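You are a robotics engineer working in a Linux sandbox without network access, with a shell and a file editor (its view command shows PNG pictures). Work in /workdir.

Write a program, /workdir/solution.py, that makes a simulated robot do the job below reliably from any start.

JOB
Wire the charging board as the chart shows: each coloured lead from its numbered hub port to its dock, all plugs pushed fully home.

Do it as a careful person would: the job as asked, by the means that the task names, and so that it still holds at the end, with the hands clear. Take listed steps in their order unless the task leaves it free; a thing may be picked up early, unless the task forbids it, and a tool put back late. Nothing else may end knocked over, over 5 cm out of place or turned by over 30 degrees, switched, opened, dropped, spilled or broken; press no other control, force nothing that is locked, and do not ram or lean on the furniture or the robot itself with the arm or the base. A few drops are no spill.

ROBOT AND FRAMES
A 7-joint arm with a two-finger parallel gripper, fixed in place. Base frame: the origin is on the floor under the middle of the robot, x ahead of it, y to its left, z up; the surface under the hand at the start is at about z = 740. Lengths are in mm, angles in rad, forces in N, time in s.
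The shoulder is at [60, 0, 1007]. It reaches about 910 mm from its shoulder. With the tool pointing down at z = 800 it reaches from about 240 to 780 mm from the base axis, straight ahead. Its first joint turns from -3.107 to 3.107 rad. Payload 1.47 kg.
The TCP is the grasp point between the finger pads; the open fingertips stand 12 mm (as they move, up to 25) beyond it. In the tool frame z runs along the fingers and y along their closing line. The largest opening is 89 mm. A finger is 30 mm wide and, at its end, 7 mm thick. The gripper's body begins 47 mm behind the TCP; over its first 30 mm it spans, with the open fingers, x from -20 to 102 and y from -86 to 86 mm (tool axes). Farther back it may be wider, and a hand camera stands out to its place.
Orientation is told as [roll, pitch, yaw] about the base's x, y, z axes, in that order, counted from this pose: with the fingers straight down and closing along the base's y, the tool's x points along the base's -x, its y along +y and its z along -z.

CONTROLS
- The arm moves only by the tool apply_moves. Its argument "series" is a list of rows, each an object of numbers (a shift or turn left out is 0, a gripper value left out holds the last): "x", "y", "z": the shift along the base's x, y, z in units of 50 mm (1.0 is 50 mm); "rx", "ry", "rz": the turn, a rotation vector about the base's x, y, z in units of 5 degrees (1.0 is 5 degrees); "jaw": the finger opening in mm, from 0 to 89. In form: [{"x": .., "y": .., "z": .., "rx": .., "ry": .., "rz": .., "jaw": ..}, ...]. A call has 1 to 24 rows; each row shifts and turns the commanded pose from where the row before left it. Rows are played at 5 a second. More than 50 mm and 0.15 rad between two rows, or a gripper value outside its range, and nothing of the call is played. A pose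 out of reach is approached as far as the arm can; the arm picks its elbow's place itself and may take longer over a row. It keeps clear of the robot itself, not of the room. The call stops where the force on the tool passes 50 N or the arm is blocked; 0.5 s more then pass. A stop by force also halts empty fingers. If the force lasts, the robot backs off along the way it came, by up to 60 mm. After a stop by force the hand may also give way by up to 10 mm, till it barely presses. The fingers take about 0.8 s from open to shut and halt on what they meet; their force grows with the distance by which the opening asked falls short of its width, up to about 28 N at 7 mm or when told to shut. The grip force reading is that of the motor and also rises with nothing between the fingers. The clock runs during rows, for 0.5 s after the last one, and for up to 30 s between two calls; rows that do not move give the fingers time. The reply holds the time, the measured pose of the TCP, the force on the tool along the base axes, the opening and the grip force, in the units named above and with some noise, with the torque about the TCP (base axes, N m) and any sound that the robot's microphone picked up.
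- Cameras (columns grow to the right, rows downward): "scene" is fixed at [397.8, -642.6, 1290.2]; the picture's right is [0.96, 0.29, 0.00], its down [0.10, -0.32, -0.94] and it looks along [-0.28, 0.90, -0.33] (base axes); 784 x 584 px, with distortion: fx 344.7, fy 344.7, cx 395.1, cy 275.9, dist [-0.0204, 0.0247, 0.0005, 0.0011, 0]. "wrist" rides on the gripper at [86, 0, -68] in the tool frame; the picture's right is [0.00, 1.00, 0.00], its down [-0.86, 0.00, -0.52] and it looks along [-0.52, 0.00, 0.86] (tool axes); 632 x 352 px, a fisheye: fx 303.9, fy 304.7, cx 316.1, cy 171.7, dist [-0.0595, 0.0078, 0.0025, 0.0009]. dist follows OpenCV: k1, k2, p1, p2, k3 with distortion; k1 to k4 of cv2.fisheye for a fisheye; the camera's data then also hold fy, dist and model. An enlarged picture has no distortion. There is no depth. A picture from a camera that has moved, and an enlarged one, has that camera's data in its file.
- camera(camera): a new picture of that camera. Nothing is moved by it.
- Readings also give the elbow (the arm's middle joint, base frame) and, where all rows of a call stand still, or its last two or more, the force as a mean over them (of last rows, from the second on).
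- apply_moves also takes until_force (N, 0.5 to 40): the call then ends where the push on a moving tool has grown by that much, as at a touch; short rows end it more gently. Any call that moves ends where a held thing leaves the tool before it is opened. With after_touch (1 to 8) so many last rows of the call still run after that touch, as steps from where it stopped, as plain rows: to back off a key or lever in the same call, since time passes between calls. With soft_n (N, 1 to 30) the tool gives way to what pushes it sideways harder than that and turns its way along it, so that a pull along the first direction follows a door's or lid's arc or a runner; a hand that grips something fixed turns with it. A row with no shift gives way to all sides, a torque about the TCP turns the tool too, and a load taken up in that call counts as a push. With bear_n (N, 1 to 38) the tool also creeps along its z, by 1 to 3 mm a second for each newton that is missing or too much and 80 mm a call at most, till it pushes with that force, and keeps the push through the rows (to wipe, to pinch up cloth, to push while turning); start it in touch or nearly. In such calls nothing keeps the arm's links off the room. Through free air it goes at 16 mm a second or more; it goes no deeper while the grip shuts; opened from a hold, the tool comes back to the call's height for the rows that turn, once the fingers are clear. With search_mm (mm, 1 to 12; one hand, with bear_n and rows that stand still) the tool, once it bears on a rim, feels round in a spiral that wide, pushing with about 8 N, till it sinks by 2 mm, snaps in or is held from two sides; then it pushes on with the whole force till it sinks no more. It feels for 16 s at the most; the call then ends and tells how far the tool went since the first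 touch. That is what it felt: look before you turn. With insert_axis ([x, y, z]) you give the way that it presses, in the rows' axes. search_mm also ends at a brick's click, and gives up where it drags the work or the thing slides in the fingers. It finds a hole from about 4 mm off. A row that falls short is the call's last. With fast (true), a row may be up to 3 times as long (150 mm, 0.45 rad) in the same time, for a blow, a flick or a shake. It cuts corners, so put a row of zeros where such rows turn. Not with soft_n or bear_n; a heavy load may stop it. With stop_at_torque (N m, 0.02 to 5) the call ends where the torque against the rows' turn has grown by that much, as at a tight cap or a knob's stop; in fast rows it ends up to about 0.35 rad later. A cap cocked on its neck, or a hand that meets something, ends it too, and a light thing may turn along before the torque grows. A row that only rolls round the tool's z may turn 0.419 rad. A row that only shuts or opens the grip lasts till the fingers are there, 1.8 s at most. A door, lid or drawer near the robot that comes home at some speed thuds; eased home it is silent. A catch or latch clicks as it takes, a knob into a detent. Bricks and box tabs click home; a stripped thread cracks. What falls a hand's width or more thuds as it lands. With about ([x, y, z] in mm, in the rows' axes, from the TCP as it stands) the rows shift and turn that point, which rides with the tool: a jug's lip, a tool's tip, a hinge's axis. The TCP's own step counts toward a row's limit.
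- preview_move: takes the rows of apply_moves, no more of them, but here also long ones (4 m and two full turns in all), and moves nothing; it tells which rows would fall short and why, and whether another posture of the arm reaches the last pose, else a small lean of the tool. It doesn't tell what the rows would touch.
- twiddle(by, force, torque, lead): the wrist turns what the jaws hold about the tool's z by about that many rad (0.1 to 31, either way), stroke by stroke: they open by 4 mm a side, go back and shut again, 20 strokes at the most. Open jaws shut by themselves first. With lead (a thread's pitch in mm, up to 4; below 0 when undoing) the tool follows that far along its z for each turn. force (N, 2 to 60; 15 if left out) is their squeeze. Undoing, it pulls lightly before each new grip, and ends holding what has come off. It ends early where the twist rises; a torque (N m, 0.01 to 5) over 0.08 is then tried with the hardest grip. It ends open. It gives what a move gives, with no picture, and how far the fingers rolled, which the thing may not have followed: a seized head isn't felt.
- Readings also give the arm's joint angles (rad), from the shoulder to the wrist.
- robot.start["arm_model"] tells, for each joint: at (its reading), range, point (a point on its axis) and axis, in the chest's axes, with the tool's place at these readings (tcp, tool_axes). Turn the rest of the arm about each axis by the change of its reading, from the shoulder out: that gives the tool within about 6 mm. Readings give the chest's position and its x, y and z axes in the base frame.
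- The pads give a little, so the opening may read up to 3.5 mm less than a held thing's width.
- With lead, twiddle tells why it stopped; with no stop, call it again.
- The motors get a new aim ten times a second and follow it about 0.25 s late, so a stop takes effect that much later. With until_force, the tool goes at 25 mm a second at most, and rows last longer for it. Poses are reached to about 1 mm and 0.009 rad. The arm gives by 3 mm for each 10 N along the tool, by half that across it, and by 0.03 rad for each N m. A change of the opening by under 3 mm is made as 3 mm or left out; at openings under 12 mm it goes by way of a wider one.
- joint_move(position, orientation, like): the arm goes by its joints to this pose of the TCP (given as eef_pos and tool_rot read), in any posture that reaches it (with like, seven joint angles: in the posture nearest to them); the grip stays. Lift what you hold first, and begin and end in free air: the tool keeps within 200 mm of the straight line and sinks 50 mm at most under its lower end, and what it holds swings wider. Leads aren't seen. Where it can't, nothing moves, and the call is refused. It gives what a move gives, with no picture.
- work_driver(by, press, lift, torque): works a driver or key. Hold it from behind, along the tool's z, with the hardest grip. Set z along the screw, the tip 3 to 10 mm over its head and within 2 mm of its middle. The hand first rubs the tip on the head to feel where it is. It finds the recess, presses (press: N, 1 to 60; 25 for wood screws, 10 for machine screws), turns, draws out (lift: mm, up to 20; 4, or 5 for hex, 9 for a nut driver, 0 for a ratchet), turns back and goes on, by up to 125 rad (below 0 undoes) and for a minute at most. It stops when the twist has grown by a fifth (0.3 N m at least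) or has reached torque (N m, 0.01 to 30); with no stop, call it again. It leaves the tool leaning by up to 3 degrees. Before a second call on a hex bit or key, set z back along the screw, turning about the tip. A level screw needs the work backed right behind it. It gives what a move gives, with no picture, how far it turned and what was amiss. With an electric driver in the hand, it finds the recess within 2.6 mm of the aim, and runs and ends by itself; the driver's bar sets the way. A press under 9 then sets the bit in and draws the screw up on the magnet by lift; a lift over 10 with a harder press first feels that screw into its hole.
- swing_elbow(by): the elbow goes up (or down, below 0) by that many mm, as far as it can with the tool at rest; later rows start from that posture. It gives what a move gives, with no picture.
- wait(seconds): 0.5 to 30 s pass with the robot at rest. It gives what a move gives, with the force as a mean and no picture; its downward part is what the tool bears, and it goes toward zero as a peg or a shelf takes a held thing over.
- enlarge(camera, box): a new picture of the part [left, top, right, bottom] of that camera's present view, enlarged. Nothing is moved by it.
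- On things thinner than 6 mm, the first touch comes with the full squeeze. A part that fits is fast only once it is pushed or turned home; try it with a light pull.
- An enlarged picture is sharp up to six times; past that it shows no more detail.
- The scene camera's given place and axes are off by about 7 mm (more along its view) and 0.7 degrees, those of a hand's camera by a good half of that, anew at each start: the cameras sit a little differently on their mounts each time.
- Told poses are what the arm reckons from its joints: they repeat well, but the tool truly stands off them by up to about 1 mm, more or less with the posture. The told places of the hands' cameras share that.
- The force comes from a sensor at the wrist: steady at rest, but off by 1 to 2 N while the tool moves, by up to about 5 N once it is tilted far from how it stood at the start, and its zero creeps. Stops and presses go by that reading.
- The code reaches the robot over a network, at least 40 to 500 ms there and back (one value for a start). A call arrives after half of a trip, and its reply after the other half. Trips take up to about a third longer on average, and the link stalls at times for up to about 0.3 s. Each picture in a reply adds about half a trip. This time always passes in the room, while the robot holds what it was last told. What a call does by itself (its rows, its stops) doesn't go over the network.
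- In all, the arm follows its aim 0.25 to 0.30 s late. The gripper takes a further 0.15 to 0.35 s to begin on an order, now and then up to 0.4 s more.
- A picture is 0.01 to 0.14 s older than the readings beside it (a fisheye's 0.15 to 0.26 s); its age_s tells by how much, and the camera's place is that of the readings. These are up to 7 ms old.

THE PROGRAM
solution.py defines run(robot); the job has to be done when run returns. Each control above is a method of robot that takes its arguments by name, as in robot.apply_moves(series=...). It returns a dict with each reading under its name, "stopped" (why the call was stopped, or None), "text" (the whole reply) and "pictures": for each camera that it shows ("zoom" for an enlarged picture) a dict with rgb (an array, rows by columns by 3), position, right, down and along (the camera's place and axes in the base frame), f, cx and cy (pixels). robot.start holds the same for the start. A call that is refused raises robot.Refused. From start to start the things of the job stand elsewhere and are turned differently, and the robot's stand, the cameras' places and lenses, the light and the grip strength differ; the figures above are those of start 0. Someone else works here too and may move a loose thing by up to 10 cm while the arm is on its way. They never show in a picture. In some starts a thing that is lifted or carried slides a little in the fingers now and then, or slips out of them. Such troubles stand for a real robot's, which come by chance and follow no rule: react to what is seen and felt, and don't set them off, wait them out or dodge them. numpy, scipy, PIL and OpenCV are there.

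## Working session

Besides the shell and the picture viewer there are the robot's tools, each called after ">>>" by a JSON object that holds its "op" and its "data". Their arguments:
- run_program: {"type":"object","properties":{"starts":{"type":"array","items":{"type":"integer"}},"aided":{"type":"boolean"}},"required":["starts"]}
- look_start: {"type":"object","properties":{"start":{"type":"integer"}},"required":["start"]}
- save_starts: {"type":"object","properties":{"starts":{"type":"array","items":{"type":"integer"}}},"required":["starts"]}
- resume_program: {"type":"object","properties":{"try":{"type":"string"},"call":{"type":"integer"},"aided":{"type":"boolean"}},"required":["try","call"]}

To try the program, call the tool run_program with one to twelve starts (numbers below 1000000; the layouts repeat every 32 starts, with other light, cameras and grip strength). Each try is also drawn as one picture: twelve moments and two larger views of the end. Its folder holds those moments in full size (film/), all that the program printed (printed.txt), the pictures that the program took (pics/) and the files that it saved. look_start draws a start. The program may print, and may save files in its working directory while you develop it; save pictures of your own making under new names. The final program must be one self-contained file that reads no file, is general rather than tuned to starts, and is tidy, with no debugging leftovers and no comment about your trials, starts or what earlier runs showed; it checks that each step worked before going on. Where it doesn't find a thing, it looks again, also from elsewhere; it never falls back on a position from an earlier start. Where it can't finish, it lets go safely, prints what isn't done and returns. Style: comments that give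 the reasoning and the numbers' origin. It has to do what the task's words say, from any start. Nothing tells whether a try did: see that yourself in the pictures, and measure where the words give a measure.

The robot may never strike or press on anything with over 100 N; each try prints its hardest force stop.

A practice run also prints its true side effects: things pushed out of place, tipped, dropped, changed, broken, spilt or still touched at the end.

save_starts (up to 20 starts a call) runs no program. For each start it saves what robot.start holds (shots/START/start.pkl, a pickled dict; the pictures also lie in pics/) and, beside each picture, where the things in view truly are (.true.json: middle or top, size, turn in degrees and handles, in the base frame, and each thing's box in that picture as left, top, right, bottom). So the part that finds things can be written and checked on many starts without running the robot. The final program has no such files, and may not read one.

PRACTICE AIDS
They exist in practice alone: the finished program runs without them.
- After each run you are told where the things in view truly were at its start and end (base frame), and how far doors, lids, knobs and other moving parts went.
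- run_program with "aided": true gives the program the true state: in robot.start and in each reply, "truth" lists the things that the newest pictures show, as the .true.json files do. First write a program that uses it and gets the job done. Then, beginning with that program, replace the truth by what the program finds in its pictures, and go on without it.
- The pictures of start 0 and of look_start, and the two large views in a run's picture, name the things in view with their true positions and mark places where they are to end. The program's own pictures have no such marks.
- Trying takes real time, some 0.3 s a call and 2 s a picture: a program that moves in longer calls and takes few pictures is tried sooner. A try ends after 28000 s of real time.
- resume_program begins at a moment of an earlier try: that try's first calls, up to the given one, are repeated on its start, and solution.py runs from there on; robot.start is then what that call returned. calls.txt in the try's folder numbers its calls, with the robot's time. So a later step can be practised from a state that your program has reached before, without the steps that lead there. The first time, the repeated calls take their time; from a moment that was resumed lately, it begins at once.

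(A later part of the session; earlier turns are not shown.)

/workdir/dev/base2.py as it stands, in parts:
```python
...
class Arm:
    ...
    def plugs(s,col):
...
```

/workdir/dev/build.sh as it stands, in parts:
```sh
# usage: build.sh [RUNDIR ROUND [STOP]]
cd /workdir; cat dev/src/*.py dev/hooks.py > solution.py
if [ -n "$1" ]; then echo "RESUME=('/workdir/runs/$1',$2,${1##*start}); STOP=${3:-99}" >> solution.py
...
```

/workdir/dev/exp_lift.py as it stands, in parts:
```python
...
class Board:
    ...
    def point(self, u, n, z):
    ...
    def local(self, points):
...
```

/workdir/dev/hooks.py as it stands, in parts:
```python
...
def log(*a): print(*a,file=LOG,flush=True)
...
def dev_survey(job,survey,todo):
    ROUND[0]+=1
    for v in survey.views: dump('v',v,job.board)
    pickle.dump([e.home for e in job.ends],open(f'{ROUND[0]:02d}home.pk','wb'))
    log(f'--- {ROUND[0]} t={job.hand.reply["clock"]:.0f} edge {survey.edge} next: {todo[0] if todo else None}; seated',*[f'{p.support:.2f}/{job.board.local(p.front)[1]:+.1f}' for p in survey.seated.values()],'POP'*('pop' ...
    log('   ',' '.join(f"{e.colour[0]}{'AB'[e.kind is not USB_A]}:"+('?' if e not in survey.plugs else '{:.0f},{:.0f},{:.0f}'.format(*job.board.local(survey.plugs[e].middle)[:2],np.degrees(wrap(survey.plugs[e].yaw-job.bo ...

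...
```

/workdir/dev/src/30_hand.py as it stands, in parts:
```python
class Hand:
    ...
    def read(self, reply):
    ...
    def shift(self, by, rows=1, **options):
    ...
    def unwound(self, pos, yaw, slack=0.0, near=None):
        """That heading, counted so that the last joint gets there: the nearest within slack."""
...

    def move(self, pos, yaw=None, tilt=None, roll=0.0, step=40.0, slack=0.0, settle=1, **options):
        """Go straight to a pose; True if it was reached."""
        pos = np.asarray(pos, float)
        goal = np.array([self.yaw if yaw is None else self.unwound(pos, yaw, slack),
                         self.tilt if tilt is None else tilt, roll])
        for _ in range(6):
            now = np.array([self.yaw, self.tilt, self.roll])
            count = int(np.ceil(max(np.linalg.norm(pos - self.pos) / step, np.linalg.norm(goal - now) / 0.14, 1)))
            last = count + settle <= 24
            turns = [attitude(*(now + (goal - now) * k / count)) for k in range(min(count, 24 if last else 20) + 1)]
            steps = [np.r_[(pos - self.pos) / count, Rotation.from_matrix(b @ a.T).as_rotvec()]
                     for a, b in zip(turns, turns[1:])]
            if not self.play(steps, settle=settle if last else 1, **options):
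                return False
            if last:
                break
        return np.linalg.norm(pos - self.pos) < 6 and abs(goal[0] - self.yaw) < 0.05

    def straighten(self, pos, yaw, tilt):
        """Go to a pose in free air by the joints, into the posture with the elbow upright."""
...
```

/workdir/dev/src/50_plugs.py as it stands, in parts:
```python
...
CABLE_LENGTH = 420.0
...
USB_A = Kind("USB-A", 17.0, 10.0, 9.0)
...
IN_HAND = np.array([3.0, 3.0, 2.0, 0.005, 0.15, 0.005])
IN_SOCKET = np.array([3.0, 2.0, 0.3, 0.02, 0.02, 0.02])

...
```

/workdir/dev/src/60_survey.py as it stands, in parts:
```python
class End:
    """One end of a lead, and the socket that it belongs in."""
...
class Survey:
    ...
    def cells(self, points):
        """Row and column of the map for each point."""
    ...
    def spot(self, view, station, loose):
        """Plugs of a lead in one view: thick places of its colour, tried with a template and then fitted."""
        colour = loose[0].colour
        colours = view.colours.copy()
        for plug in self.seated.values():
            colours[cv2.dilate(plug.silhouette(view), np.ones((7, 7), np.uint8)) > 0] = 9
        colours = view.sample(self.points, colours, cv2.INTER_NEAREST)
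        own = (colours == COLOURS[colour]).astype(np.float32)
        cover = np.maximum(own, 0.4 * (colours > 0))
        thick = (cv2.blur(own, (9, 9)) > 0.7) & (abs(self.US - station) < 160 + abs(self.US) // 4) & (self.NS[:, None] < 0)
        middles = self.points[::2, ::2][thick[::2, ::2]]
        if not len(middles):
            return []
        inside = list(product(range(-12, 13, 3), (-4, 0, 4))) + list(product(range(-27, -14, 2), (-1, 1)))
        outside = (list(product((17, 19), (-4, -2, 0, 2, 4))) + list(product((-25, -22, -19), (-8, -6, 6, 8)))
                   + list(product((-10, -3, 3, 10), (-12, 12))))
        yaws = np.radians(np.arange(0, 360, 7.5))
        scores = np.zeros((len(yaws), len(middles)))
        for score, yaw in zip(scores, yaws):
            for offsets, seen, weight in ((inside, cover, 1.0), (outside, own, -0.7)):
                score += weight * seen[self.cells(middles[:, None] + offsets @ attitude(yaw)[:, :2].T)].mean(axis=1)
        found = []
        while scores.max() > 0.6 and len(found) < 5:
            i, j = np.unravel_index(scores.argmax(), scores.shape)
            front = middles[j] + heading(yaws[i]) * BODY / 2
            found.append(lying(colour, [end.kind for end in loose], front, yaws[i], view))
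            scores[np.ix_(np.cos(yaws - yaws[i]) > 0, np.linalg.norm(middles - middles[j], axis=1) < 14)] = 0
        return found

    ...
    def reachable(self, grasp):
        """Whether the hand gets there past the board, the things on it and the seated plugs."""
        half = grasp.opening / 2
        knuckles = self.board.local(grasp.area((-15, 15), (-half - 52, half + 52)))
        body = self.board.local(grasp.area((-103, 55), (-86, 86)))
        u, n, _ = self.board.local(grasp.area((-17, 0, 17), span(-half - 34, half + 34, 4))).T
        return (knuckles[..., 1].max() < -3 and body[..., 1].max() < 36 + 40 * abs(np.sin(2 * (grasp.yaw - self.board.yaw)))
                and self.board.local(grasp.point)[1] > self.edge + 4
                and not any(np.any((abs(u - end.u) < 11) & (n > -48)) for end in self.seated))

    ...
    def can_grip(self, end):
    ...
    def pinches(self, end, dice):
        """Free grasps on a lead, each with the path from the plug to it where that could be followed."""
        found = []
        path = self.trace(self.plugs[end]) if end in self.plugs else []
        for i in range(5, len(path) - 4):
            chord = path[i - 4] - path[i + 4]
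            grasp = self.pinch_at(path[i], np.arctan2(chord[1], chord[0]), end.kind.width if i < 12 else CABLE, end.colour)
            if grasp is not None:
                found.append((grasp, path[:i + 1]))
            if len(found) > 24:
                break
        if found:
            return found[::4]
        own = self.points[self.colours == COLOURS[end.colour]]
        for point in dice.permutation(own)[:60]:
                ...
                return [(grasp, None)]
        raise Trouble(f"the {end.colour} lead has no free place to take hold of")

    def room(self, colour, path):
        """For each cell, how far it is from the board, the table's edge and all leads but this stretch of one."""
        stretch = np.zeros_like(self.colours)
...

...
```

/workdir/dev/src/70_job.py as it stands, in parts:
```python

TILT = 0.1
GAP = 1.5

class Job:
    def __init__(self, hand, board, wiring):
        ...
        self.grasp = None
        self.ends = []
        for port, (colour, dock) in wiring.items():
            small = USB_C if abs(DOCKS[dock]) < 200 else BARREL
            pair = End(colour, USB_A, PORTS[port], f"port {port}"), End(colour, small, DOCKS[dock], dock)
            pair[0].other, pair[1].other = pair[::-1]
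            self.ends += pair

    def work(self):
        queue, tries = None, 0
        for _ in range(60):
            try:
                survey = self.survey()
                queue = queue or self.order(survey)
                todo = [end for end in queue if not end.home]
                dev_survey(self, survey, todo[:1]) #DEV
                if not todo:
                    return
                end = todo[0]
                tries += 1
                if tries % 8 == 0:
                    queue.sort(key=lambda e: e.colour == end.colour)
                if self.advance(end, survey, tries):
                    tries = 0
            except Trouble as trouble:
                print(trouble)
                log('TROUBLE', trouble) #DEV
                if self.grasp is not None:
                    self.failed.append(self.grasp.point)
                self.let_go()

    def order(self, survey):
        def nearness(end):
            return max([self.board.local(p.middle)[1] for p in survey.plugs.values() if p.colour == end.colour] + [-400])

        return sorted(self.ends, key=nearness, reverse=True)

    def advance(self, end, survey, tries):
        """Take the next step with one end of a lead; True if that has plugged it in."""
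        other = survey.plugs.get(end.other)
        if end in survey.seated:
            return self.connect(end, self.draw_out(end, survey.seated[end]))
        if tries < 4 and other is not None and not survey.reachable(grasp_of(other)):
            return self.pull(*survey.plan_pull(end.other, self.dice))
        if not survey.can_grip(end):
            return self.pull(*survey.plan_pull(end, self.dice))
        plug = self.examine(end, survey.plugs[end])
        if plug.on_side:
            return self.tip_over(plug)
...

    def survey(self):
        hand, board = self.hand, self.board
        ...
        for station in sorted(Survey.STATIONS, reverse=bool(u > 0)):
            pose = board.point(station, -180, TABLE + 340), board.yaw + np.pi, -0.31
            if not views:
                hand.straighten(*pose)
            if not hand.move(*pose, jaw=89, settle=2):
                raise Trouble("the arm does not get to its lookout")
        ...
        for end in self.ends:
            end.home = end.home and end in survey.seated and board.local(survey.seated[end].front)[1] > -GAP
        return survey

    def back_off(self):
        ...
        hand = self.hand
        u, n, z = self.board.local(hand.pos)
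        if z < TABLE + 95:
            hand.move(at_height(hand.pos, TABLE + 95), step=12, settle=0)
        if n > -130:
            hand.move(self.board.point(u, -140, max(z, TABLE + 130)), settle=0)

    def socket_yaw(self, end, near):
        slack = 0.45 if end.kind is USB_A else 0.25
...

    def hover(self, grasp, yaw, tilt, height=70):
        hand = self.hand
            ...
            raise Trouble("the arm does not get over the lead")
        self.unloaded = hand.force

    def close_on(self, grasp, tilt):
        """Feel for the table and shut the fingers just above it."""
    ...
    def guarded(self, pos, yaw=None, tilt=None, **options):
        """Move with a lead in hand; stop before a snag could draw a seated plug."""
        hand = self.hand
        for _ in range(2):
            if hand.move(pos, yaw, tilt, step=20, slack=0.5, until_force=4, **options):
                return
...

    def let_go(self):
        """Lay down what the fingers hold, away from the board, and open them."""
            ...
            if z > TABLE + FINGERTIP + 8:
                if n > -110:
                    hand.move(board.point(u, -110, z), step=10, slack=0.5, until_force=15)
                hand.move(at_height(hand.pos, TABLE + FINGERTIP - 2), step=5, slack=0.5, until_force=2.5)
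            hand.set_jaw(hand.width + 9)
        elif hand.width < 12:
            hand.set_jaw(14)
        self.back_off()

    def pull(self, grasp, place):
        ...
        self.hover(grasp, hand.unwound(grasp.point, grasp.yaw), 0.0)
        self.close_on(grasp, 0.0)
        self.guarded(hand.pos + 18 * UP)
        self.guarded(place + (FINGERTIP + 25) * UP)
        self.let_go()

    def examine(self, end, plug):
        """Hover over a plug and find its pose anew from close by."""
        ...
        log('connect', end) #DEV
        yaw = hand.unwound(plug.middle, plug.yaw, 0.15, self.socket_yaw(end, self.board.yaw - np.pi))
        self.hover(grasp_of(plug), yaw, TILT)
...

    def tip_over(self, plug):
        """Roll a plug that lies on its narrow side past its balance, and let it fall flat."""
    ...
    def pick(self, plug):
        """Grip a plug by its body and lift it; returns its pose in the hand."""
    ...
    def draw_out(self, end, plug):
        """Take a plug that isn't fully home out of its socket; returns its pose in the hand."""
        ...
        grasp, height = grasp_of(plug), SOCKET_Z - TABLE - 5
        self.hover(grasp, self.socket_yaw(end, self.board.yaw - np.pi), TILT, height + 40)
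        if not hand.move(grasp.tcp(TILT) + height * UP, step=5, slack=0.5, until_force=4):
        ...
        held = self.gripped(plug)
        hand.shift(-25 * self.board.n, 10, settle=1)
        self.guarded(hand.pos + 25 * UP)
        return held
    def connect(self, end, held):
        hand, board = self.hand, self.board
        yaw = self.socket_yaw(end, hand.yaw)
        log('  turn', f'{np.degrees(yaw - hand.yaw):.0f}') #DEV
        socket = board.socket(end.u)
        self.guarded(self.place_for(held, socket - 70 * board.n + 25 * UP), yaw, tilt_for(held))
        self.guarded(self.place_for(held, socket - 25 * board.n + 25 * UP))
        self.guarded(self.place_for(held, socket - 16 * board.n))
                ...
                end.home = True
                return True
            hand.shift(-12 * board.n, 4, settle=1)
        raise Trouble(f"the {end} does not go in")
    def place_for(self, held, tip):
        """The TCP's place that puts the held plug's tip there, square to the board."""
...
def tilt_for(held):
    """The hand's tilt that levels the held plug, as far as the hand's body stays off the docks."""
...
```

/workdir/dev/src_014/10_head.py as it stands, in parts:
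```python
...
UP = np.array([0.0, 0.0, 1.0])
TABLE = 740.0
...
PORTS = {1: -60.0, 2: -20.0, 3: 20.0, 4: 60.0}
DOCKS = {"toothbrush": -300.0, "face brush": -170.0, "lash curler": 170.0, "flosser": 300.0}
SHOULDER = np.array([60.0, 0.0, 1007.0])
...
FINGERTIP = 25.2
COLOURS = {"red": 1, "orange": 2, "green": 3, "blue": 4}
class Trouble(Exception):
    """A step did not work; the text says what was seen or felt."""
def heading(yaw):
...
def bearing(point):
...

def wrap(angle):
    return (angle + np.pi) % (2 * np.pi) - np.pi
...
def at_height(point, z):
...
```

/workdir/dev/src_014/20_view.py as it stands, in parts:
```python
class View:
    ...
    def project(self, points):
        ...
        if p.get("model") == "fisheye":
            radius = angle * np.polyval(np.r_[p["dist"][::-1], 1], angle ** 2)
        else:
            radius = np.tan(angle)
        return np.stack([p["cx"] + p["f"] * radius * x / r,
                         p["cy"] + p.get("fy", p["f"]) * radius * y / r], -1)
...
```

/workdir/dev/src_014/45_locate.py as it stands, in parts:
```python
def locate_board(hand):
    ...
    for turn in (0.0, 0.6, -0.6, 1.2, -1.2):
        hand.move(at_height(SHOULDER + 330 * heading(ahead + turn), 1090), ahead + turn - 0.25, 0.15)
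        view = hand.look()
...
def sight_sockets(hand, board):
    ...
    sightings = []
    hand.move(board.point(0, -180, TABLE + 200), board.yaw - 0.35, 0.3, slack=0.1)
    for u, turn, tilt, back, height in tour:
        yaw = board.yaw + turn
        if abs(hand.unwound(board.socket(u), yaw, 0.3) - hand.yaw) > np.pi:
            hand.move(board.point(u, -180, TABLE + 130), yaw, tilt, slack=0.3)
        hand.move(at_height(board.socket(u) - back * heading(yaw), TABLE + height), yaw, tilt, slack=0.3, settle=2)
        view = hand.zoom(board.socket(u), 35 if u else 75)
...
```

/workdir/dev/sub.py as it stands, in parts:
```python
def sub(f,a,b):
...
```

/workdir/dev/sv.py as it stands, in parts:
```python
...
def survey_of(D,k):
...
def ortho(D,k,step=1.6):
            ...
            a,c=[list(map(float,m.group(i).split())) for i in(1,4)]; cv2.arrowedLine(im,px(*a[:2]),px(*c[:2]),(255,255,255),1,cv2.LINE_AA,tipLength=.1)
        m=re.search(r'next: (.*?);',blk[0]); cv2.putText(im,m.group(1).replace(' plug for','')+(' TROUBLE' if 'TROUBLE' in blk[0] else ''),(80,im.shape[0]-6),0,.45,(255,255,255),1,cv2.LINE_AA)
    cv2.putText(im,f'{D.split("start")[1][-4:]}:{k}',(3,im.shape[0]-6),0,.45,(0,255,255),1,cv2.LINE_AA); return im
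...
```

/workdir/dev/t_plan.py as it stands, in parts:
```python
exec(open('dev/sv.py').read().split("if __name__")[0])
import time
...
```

View /workdir/dev/v.jpg

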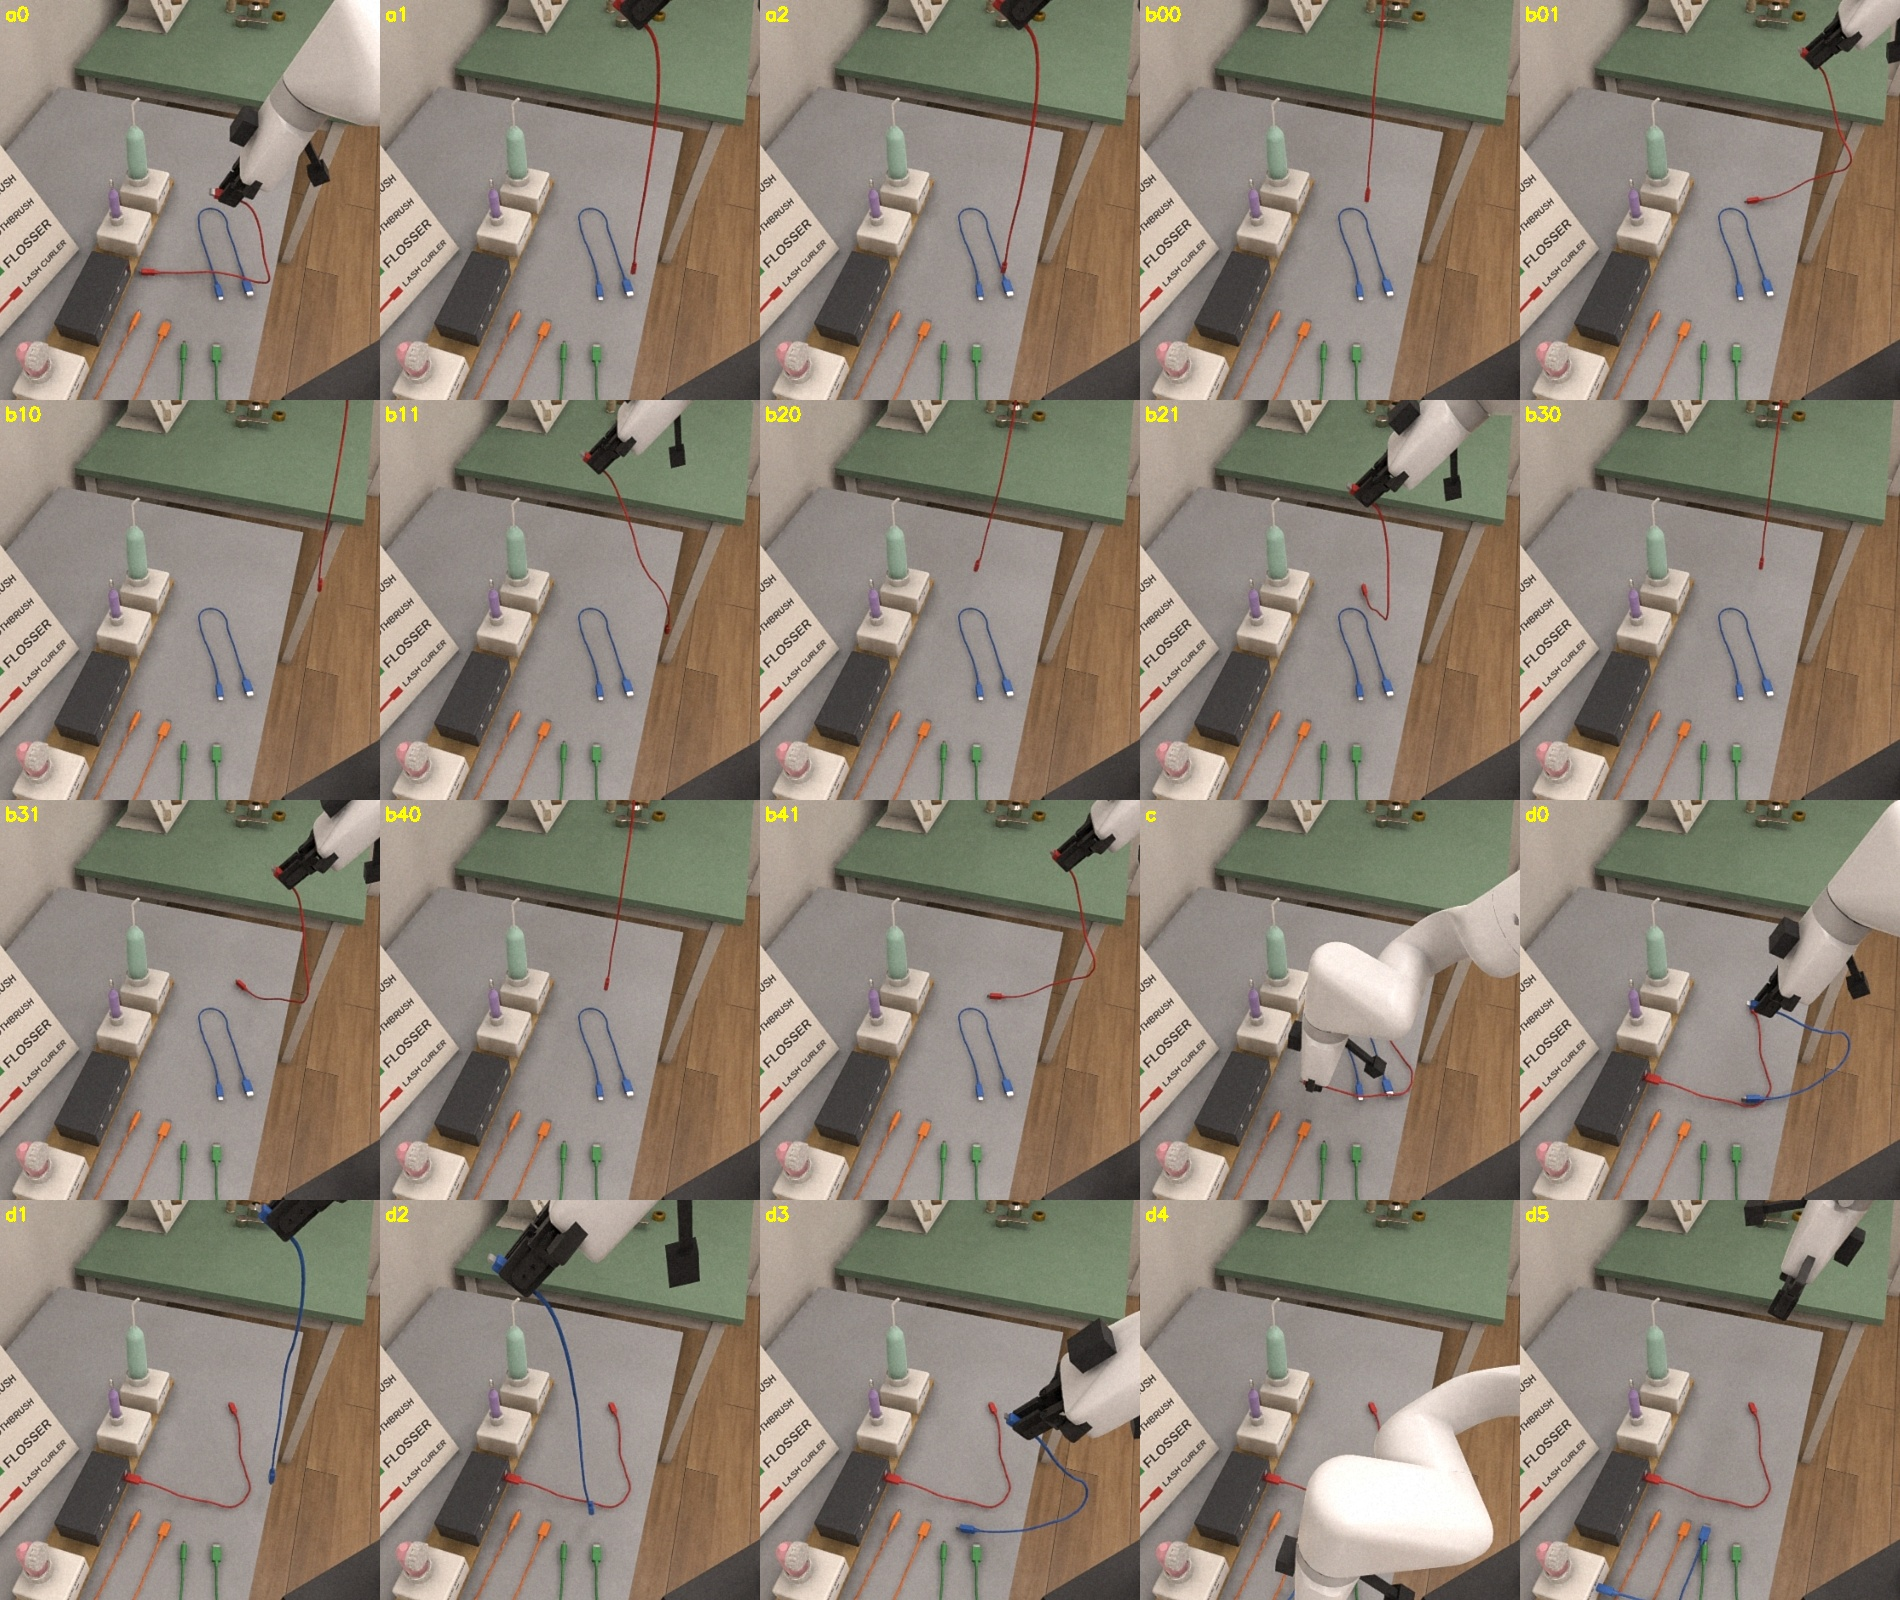

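```bash
cd /workdir; cp -r dev/src dev/src_017; python3 - <<'E'
import sys,re; sys.path.insert(0,'dev')
from sub import sub
# Hand: literal yaw
sub('30_hand.py',"def move(self, pos, yaw=None, tilt=None, roll=0.0, step=40.0, slack=0.0, settle=1, **options):","def nearest(self, yaw):\n        return self.yaw + wrap(yaw - self.yaw)\n\n    def move(self, pos, yaw=None, tilt=None, roll=0.0, step=40.0, settle=1, **options):")
sub('30_hand.py',"""        goal = np.array([self.yaw if yaw is None else self.unwound(pos, yaw, slack),
                         self.tilt if tilt is None else tilt, roll])""","""        goal = np.array([self.yaw if yaw is None else yaw, self.tilt if tilt is None else tilt, roll])""")
sub('45_locate.py',"""        hand.move(at_height(SHOULDER + 330 * heading(ahead + turn), 1090), ahead + turn - 0.25, 0.15)""",
"""        lookout = at_height(SHOULDER + 330 * heading(ahead + turn), 1090)
        hand.move(lookout, hand.unwound(lookout, ahead + turn - 0.25), 0.15)""")
sub('45_locate.py',"""    hand.move(board.point(0, -180, TABLE + 200), board.yaw - 0.35, 0.3, slack=0.1)""","""    hand.move(board.point(0, -180, TABLE + 200), hand.unwound(board.origin, board.yaw - 0.35, 0.1), 0.3)""")
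sub('45_locate.py',"""        yaw = board.yaw + turn
        if abs(hand.unwound(board.socket(u), yaw, 0.3) - hand.yaw) > np.pi:
            hand.move(board.point(u, -180, TABLE + 130), yaw, tilt, slack=0.3)
        hand.move(at_height(board.socket(u) - back * heading(yaw), TABLE + height), yaw, tilt, slack=0.3, settle=2)""",
"""        place = at_height(board.socket(u) - back * heading(board.yaw + turn), TABLE + height)
        yaw = hand.unwound(place, board.yaw + turn, 0.3)
        if abs(yaw - hand.yaw) > np.pi:
            hand.move(board.point(u, -180, TABLE + 130), yaw, tilt)
        hand.move(place, yaw, tilt, settle=2)""")
sub('10_head.py','''def wrap(angle):''','''def radius(points):
    return np.linalg.norm((points - SHOULDER)[..., :2], axis=-1)


def wrap(angle):''')
s=open('dev/src/20_view.py').read().replace("radius = angle","spread = angle").replace("radius = np.tan","spread = np.tan").replace("* radius *","* spread *"); open('dev/src/20_view.py','w').write(s)
sub('50_plugs.py',"IN_SOCKET = np.array([3.0, 2.0, 0.3, 0.02, 0.02, 0.02])","IN_SOCKET = np.array([3.0, 3.0, 0.3, 0.02, 0.02, 0.15])")
# Survey
sub('60_survey.py',"and self.board.local(grasp.point)[1] > self.edge + 4\n","and self.board.local(grasp.point)[1] > self.edge + 4 and radius(grasp.point) < 700\n")
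s=open('dev/src/60_survey.py').read()
a=s.index("    def room(self")
s=s[:a]+'''    def room(self, gone):
        """For each cell, how far it is from the board, the table's edge and the leads, but for what is gone."""
        room = cv2.distanceTransform(((self.colours == 0) | gone).astype(np.uint8), cv2.DIST_L2, 3)
        return np.minimum(room, np.minimum(-55 - self.NS, self.NS - self.edge)[:, None])

    def places(self, margin):
        """Points of the table, 10 mm apart, that the arm reaches with ease."""
        places = self.points[::10, ::10].reshape(-1, 3) - 4 * UP
        u, n, _ = self.board.local(places).T
        return places[(abs(u) < 450) & (n < -90) & (n > self.edge + margin) & (radius(places) < 650)]

    def landing(self, end, dice):
        """Where the lead's other plug is to lie once this end is plugged in."""
        places = self.places(50)
        room = self.room(self.colours == COLOURS[end.colour])[self.cells(places)]
        chord = np.linalg.norm(places - self.board.point(end.u, -40, TABLE), axis=1)
        onward = np.linalg.norm(places - self.board.point(end.other.u, -150, TABLE), axis=1)
        scores = (np.minimum(room, 70) - 0.5 * np.maximum(chord - 330, 0) - 0.25 * np.maximum(220 - chord, 0)
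                  - 0.02 * onward + dice.normal(0, 1, len(places)))
        log('  landing', self.board.local(places[scores.argmax()]), f'room {room[scores.argmax()]:.0f} chord {chord[scores.argmax()]:.0f}') #DEV
        return places[scores.argmax()]

    def plan_pull(self, ends, dice):
        """A pinch on a lead and a place to draw it to, such that one of these plugs comes to lie in the clear."""
        places = self.places(60)
        plans = []
        for end in ends:
            own = self.colours == COLOURS[end.colour]
            tether = np.linalg.norm(places - self.board.point(end.other.u, -40, TABLE), axis=1) * (end.other in self.seated)
            for grasp, path in self.pinches(end, dice):
                way = places - grasp.point
                distance = np.linalg.norm(way, axis=1) + 1e-6
                if path is None:
                    scores = np.minimum(self.room(own)[self.cells(places)], 50) / 2 - 0.2 * abs(distance - 150) - np.maximum(tether - 250, 0)
                else:
                    stretch = cv2.polylines(np.zeros_like(self.colours), [np.array(self.cells(path)[::-1], np.int32).T], False, 1, 40)
                    room = self.room(own & (stretch > 0))
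                    length = 4.0 * (len(path) - 6)
                    back = path[5] - places
                    apart = np.linalg.norm(back, axis=1, keepdims=True) + 1e-6
                    stiff = np.exp(-(length / 90) ** 2)
                    ends_at = stiff * (path[5] + way) + (1 - stiff) * (places + back * np.minimum(length / apart, 1))
                    along = way @ (path[-1] - path[-5]) / (16 * distance)
                    scores = (np.minimum(room[self.cells(ends_at)], 50) + 0.3 * np.minimum(room[self.cells(places)], 25)
                              - 0.04 * distance - 0.04 * length + 15 * np.minimum(along - 0.3, 0) - 100 * (distance < 40)
                              - 0.2 * np.maximum(distance - 220, 0) - np.maximum(tether + length - CABLE_LENGTH + 50, 0))
                scores += dice.normal(0, 1.5, len(places))
                plans.append((scores.max(), grasp, places[scores.argmax()]))
        if not plans:
            raise Trouble(f"the {ends[0].colour} lead has no free place to take hold of")
        return max(plans, key=lambda plan: plan[0])[1:]
'''
s=s.replace('''        raise Trouble(f"the {end.colour} lead has no free place to take hold of")
''','''        return []
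''')
open('dev/src/60_survey.py','w').write(s)
# Job
s=open('dev/src/70_job.py').read()
s=re.sub(r", slack=(0\.5|1\.0)","",s)
def rep(a,b):
    global s
    assert s.count(a)==1,(s.count(a),a); s=s.replace(a,b)
a=s.index("    def work(self):"); b=s.index("    def survey(self):")
s=s[:a]+'''    def work(self):
        lead, tries = None, 0
        for _ in range(60):
            try:
                survey = self.survey()
                if all(end.home for end in self.ends):
                    dev_survey(self, survey, []) #DEV
                    return
                if lead is None or all(end.home for end in lead) or tries == 12:
                    lead, tries = self.choose(survey, lead), 0
                dev_survey(self, survey, [lead[0].colour]) #DEV
                tries += 1
                self.advance(lead, survey, tries)
            except Trouble as trouble:
                print(trouble)
                log('TROUBLE', trouble) #DEV
                if self.grasp is not None:
                    self.failed.append(self.grasp.point)
                self.let_go()

    def choose(self, survey, last):
        """The lead to go on with: one that is begun, else the one nearest to the board."""
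        def rank(lead):
            nearness = [self.board.local(survey.plugs[end].middle)[1] for end in lead if end in survey.plugs]
            return lead != last, any(end in survey.seated for end in lead), max(nearness, default=-400)

        return max((lead for lead in self.leads if not all(end.home for end in lead)), key=rank)

    def advance(self, lead, survey, tries):
        """Take the next step with a lead."""
        seated = [end for end in lead if end in survey.seated]
        ajar = [end for end in seated if not end.home]
        if ajar or seated and tries % 6 == 0:
            end = (ajar or seated)[0]
            held = self.draw_out(end, survey.seated[end])
            if not ajar:
                self.hoist(end, survey)
        else:
            loose = [end for end in lead if end not in seated]
            free = [end for end in loose if survey.can_grip(end)]
            if not free:
                return self.pull(*survey.plan_pull(loose, self.dice))
            end = min(free, key=lambda end: survey.plugs[end].on_side)
            plug = self.examine(end, survey.plugs[end])
            if plug.on_side:
                return self.tip_over(plug)
            held = self.pick(plug)
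            if seated or self.on_top == end.colour:
                self.carry(end)
            else:
                self.hoist(end, survey)
        self.connect(end, held)

'''+s[b:]
rep("""        self.ends = []
""","""        self.on_top = None
        self.leads = []
""")
rep("""            pair = End(colour, USB_A, PORTS[port], f"port {port}"), End(colour, small, DOCKS[dock], dock)
            pair[0].other, pair[1].other = pair[::-1]
            self.ends += pair
""","""            lead = End(colour, small, DOCKS[dock], dock), End(colour, USB_A, PORTS[port], f"port {port}")
            lead[0].other, lead[1].other = lead[::-1]
            self.leads.append(lead)
        self.ends = [end for lead in self.leads for end in lead]
""")
rep("TILT = 0.1\n","TILT = 0.14\nHOIST_TILT = 0.7\nHANG = 490.0\n")
rep("""            pose = board.point(station, -180, TABLE + 340), board.yaw + np.pi, -0.31
            if not views:
                hand.straighten(*pose)
            if not hand.move(*pose, jaw=89, settle=2):""","""            lookout = board.point(station, -180, TABLE + 340)
            if not views:
                hand.straighten(lookout, board.yaw + np.pi, -0.31)
            if not hand.move(lookout, hand.unwound(lookout, board.yaw + np.pi), -0.31, jaw=89, settle=2):""")
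rep("""            end.home = end.home and end in survey.seated and board.local(survey.seated[end].front)[1] > -GAP
""","""            plug = survey.seated.get(end)
            end.home = end.home and plug is not None and board.local(plug.front)[1] > -GAP and abs(wrap(plug.yaw - board.yaw)) < 0.13
""")
a=s.index("    def socket_yaw("); b=s.index("    def hover(")
s=s[:a]+'''    def socket_yaw(self, end):
        """The hand's heading at a socket, counted the way round that leaves the cable untwisted if it can."""
        socket = self.board.socket(end.u)
        near = bearing(socket) - np.pi + np.sign(end.u - end.other.u) * np.pi
        return self.hand.unwound(socket, self.board.yaw, 0.4 if end.other.home else 0.0, near)

'''+s[b:]
rep("        self.unloaded = hand.force\n","")
rep("step=25, settle=3):","step=25, settle=2):")
rep("""        hand.move(low + 50 * UP, grasp.yaw, tilt, jaw=grasp.opening, settle=0)
        if hand.move(low + 6 * UP, grasp.yaw, tilt, step=5, until_force=2.5):
            hand.move(low - 4 * UP, grasp.yaw, tilt, step=1.5, until_force=2.5)""","""        hand.move(low + 50 * UP, hand.nearest(grasp.yaw), tilt, jaw=grasp.opening, settle=0)
        if hand.move(low + 6 * UP, hand.nearest(grasp.yaw), tilt, step=5, until_force=2.5):
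            hand.move(low - 4 * UP, hand.nearest(grasp.yaw), tilt, step=1.5, until_force=2.5)""")
a=s.index("        for _ in range(2):\n            if hand.move(pos, yaw, tilt, step=20"); b=s.index("    def let_go(")
s=s[:a]+'''        stopped_at = None
        while not hand.move(pos, yaw, tilt, step=20, until_force=4, **options):
            log('  stop', self.board.local(hand.pos), hand.force, hand.width, (hand.reply["stopped"] or "")[:70]) #DEV
            if hand.width < 1.5:
                raise Trouble("the lead slipped out of the fingers")
            if stopped_at is not None and np.linalg.norm(hand.pos - stopped_at) < 40:
                raise Trouble("the move with the lead is held up")
            stopped_at = hand.pos

'''+s[b:]
rep("""                if n > -110:
                    hand.move(board.point(u, -110, z), step=10, until_force=15)
                hand.move(at_height(hand.pos, TABLE + FINGERTIP - 2), step=5, until_force=2.5)
""","""                if n > -110:
                    hand.move(board.point(u, -110, z), step=10, until_force=15)
                if z > TABLE + 100:
                    hand.move(at_height(hand.pos, TABLE + 80), tilt=TILT, step=20)
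                hand.move(at_height(hand.pos, TABLE + FINGERTIP - 2), step=5, until_force=2.5)
""")
rep("hand.unwound(plug.middle, plug.yaw, 0.15, self.socket_yaw(end, self.board.yaw - np.pi))","hand.unwound(plug.middle, plug.yaw, 0.15, self.socket_yaw(end))")
rep("""        u, n, z = self.board.local(hand.pos)
        self.guarded(hand.pos + 20 * UP)
        self.guarded(self.board.point(u, min(n, -100), z + 60))
        return held
""","""        self.guarded(hand.pos + 40 * UP)
        return held

    def hoist(self, end, survey):
        \"\"\"Lift the lead till it hangs free, and lay it down on top of the others on the way to the socket.\"\"\"
        hand, board = self.hand, self.board
        side = np.sign(bearing(board.socket(end.u)) - np.pi - self.socket_yaw(end))

        def over(spot, height):
            yaw = bearing(spot) - np.pi - side * 2.75
            return spot + 40 * heading(yaw) + height * UP, yaw

        u, n, _ = board.local(hand.pos)
        start = board.point(np.clip(u, -300, 300), np.clip(n, survey.edge + 80, -170), TABLE)
        spot = survey.landing(end, self.dice)
        self.guarded(*over(start, 250), 0.3)
        self.guarded(*over(start, HANG + 45), HOIST_TILT)
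        above, yaw = over(spot, HANG + 45)
        self.guarded(above, yaw, HOIST_TILT)
        self.guarded(above - 45 * UP)
        front = board.point(end.u, -120, TABLE + HANG)
        self.guarded(front - min(np.linalg.norm(front - hand.pos), HANG - 130) * UP, self.socket_yaw(end), 0.3)
        self.on_top = end.colour

    def carry(self, end):
        \"\"\"Take a plug over the other leads to the front of its socket, with slack in its own.\"\"\"
        hand, board = self.hand, self.board
        u, n, _ = board.local(hand.pos)
        u, n = np.array([u - end.other.u, n + 40]) * min(1, 300 / np.hypot(u - end.other.u, n + 40)) + [end.other.u, -40]
        self.guarded(board.point(u, min(n, -130), TABLE + 200))
        self.guarded(board.point(end.u, -130, TABLE + 170), self.socket_yaw(end))
""")
rep("self.hover(grasp, self.socket_yaw(end, self.board.yaw - np.pi), TILT, height + 40)","self.hover(grasp, self.socket_yaw(end), TILT, height + 40)")
rep("""        hand.shift(-25 * self.board.n, 10, settle=1)
""","""        end.home = False
        hand.shift(-25 * self.board.n, 10, settle=1)
""")
rep("""        yaw = self.socket_yaw(end, hand.yaw)
        log('  turn', f'{np.degrees(yaw - hand.yaw):.0f}') #DEV
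""","")
rep("""        self.guarded(self.place_for(held, socket - 70 * board.n + 25 * UP), yaw, tilt_for(held))
""","""        self.guarded(self.place_for(held, socket - 60 * board.n + 40 * UP), self.socket_yaw(end), tilt_for(held))
""")
rep("""                return True
""","""                return
""")
rep("self.hand.move(self.place_for(held, tip), self.board.yaw, tilt_for(held), **options)","self.hand.move(self.place_for(held, tip), self.hand.nearest(self.board.yaw), tilt_for(held), **options)")
rep("""        self.close_on(grasp, 0.0)
        self.guarded(hand.pos + 18 * UP)
        self.guarded(place + (FINGERTIP + 25) * UP)""","""        self.close_on(grasp, 0.0)
        self.guarded(hand.pos + 25 * UP)
        self.guarded(place + (FINGERTIP + 35) * UP, hand.unwound(place, hand.yaw, 0.2) if False else None)""".replace(", hand.unwound(place, hand.yaw, 0.2) if False else None",""))
open('dev/src/70_job.py','w').write(s)
s=open('dev/hooks.py').read()
s=s.replace("{job.board.local(p.front)[1]:+.1f}'","{job.board.local(p.front)[1]:+.1f}/{np.degrees(wrap(p.yaw-job.board.yaw)):.0f}'"); open('dev/hooks.py','w').write(s)
s=open('dev/sv.py').read()
s=s.replace("        m=re.search(r'next:","""        m=re.search(r'landing \\[(.*?)\\]',blk[0])
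        if m: cv2.circle(im,px(*map(float,m.group(1).split()[:2])),5,(255,255,255),1,cv2.LINE_AA)
        m=re.search(r'connect (.*)',blk[0]) or re.search(r'next:""")
open('dev/sv.py','w').write(s)
E
grep -n slack dev/src/*.py; sh dev/build.sh
cat > dev/t_land.py <<'E'
exec(open('dev/sv.py').read().split("if __name__")[0])
for s in (1,3,6,7,13,20):
    S=survey_of(f'runs/017_start{s}',1); out=[]
    for e in S.plugs:
        p=S.landing(e,np.random.default_rng(0)); room=S.room(S.colours==COLOURS[e.colour])[S.cells(p)]
        if e.colour in('red','orange'): out.append(f"{e.colour[0]}{'AB'[e.kind is not USB_A]}{'+' if S.can_grip(e) else '-'}{S.board.local(p)[:2].round()}r{room:.0f}")
    print(s,*sorted(out))
E
python3 dev/t_land.py
```

```text
dev/src/30_hand.py:51:    def unwound(self, pos, yaw, slack=0.0, near=None):
dev/src/30_hand.py:52:        """That heading, counted so that the last joint gets there: the nearest within slack."""
dev/src/30_hand.py:55:        return min(options, key=lambda y: (max(self.overrun(pos, y), slack), abs(y - near)))
dev/src/70_job.py:234:        """Take a plug over the other leads to the front of its socket, with slack in its own."""
1 oA+[-140. -210.]r68 oB-[ -70. -150.]r75 rA-[ 300. -200.]r74 rB-[ -70. -150.]r75
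3 oA+[ -90. -210.]r68 oB+[ -40. -140.]r85 rA-[  80. -220.]r53 rB-[ 440. -150.]r71
6 oA+[-270. -110.]r55 oB-[ -80. -130.]r74 rA+[ 280. -180.]r77 rB-[ 360. -200.]r78
7 oA+[-330. -120.]r64 oB-[-450. -190.]r77 rA-[ 250. -180.]r72 rB-[ 340. -200.]r77
13 oA+[-310. -150.]r73 oB-[-440. -210.]r67 rA+[ 350. -200.]r70 rB-[ 370. -200.]r77
20 oA+[-300. -210.]r67 oB-[ -50. -200.]r73 rA+[ 330. -200.]r69 rB+[ -30. -200.]r77
```

```bash
cd /workdir; ls; ls dev dev/src; wc -l dev/src/*; cat dev/build.sh; cat dev/hooks.py
```

```text
__pycache__
dev
pics
runs
shots
solution.py
start0
dev:
ba.py
base.py
base2.py
build.sh
exp_lift.py
hooks.py
kin.py
meas.py
naive.py
ov.py
sheet.py
sheet_scene_0.jpg
sheet_scene_1.jpg
sheet_scene_2.jpg
sheet_scene_3.jpg
sheet_wrist_0.jpg
sheet_wrist_1.jpg
sheet_wrist_2.jpg
show.py
src
src_014
src_017
sub.py
sv.py
t_fit.py
t_fit2.py
t_hand.py
t_hand2.py
t_hue.py
t_land.py
t_plan.py
t_reach.py
t_seat.py
t_spot.py
t_tab.py
v.jpg
v2.jpg
xs.py

dev/src:
10_head.py
20_view.py
30_hand.py
40_board.py
45_locate.py
50_plugs.py
60_survey.py
70_job.py
   49 dev/src/10_head.py
   69 dev/src/20_view.py
   99 dev/src/30_hand.py
   94 dev/src/40_board.py
   47 dev/src/45_locate.py
  143 dev/src/50_plugs.py
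  230 dev/src/60_survey.py
  361 dev/src/70_job.py
 1092 total
# usage: build.sh [RUNDIR ROUND [STOP]]
cd /workdir; cat dev/src/*.py dev/hooks.py > solution.py
if [ -n "$1" ]; then echo "RESUME=('/workdir/runs/$1',$2,${1##*start}); STOP=${3:-99}" >> solution.py
 t=$(grep -B1 "^--- $2 " runs/$1/log.txt | head -1 | cut -c3-); grep " $t s" runs/$1/calls.txt
else echo "RESUME=None; STOP=99" >> solution.py; fi
python3 -m py_compile solution.py


import pickle, time
np.set_printoptions(precision=1,suppress=True,linewidth=250)
LOG=open('log.txt','w'); ROUND=[0]; SEEN={}
def log(*a): print(*a,file=LOG,flush=True)
def pack(v): return dict(pictures={'x':v.picture},centre=v.centre,axes=v.axes,tool=v.tool)
def dump(name,v,board):
    name=f'{ROUND[0]:02d}{name}'; SEEN[name]=SEEN.get(name,-1)+1
    pickle.dump(dict(pack(v),board=(*board.origin[:2],board.yaw),white=HAND[0].white,pos=HAND[0].pos,hand=HAND[0].axes),open(f'{name}{SEEN[name]}.pkl','wb'))
HAND=[None]
_init=Hand.__init__
def _i(self,robot): HAND[0]=self; _init(self,robot)
Hand.__init__=_i
def dev_survey(job,survey,todo):
    ROUND[0]+=1
    for v in survey.views: dump('v',v,job.board)
    pickle.dump([e.home for e in job.ends],open(f'{ROUND[0]:02d}home.pk','wb'))
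    log(f'--- {ROUND[0]} t={job.hand.reply["clock"]:.0f} edge {survey.edge} next: {todo[0] if todo else None}; seated',*[f'{p.support:.2f}/{job.board.local(p.front)[1]:+.1f}/{np.degrees(wrap(p.yaw-job.board.yaw)):.0f}' for p in survey.seated.values()],'POP'*('pop' in job.hand.heard))
    log('   ',' '.join(f"{e.colour[0]}{'AB'[e.kind is not USB_A]}:"+('?' if e not in survey.plugs else '{:.0f},{:.0f},{:.0f}'.format(*job.board.local(survey.plugs[e].middle)[:2],np.degrees(wrap(survey.plugs[e].yaw-job.board.yaw)))+f'({survey.plugs[e].support:.2f}'+'S'*int(survey.plugs[e].on_side)+')') for e in job.ends if not e.home))

_move=Hand.move
def _m(self,pos,yaw=None,tilt=None,**k):
    q0=np.round(self.reply['joint angles'],2).tolist(); ok=_move(self,pos,yaw,tilt,**k)
    if not ok and not ('until_force' in k and 'force' in (self.reply['stopped'] or '')):
        log('  SHORT',self.pos-pos,None if yaw is None else round(self.yaw-yaw,2),q0,np.round(self.reply['joint angles'],2).tolist(),self.reply['elbow'][2],self.reply['stopped'])
    return ok
Hand.move=_m
_run=run
def run(robot):
    global locate_board
    if RESUME:
        d=pickle.load(open(RESUME[0]+f'/{RESUME[1]:02d}v0.pkl','rb')); homes=pickle.load(open(RESUME[0]+f'/{RESUME[1]:02d}home.pk','rb'))
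        st=pickle.load(open(f'/workdir/shots/{RESUME[2]}/start.pkl','rb'))
        def _j(self,robot):
            HAND[0]=self
            class R: start=st
            _init(self,R); self.robot=robot; self.read(robot.start); self.white=d['white']
            p=d['pictures']['x']; told=np.array([p[k] for k in('right','down','along')])
            self.mount=np.r_[(d['centre']-p['position'])@d['tool'],Rotation.from_matrix(d['axes'].T@told).as_rotvec()@d['tool']]
        Hand.__init__=_j; locate_board=lambda hand: Board(*d['board']); ROUND[0]=RESUME[1]-1
        _w=Job.work
        def w(self):
            for e,h in zip(self.ends,homes): e.home=h
            _w(self)
        Job.work=w
    _run(robot)
_sv=Job.survey
def _s(self):
    if ROUND[0]>=STOP: raise SystemExit
    log(f'@ {self.hand.reply["clock"]:.1f}'); return _sv(self)
Job.survey=_s
```

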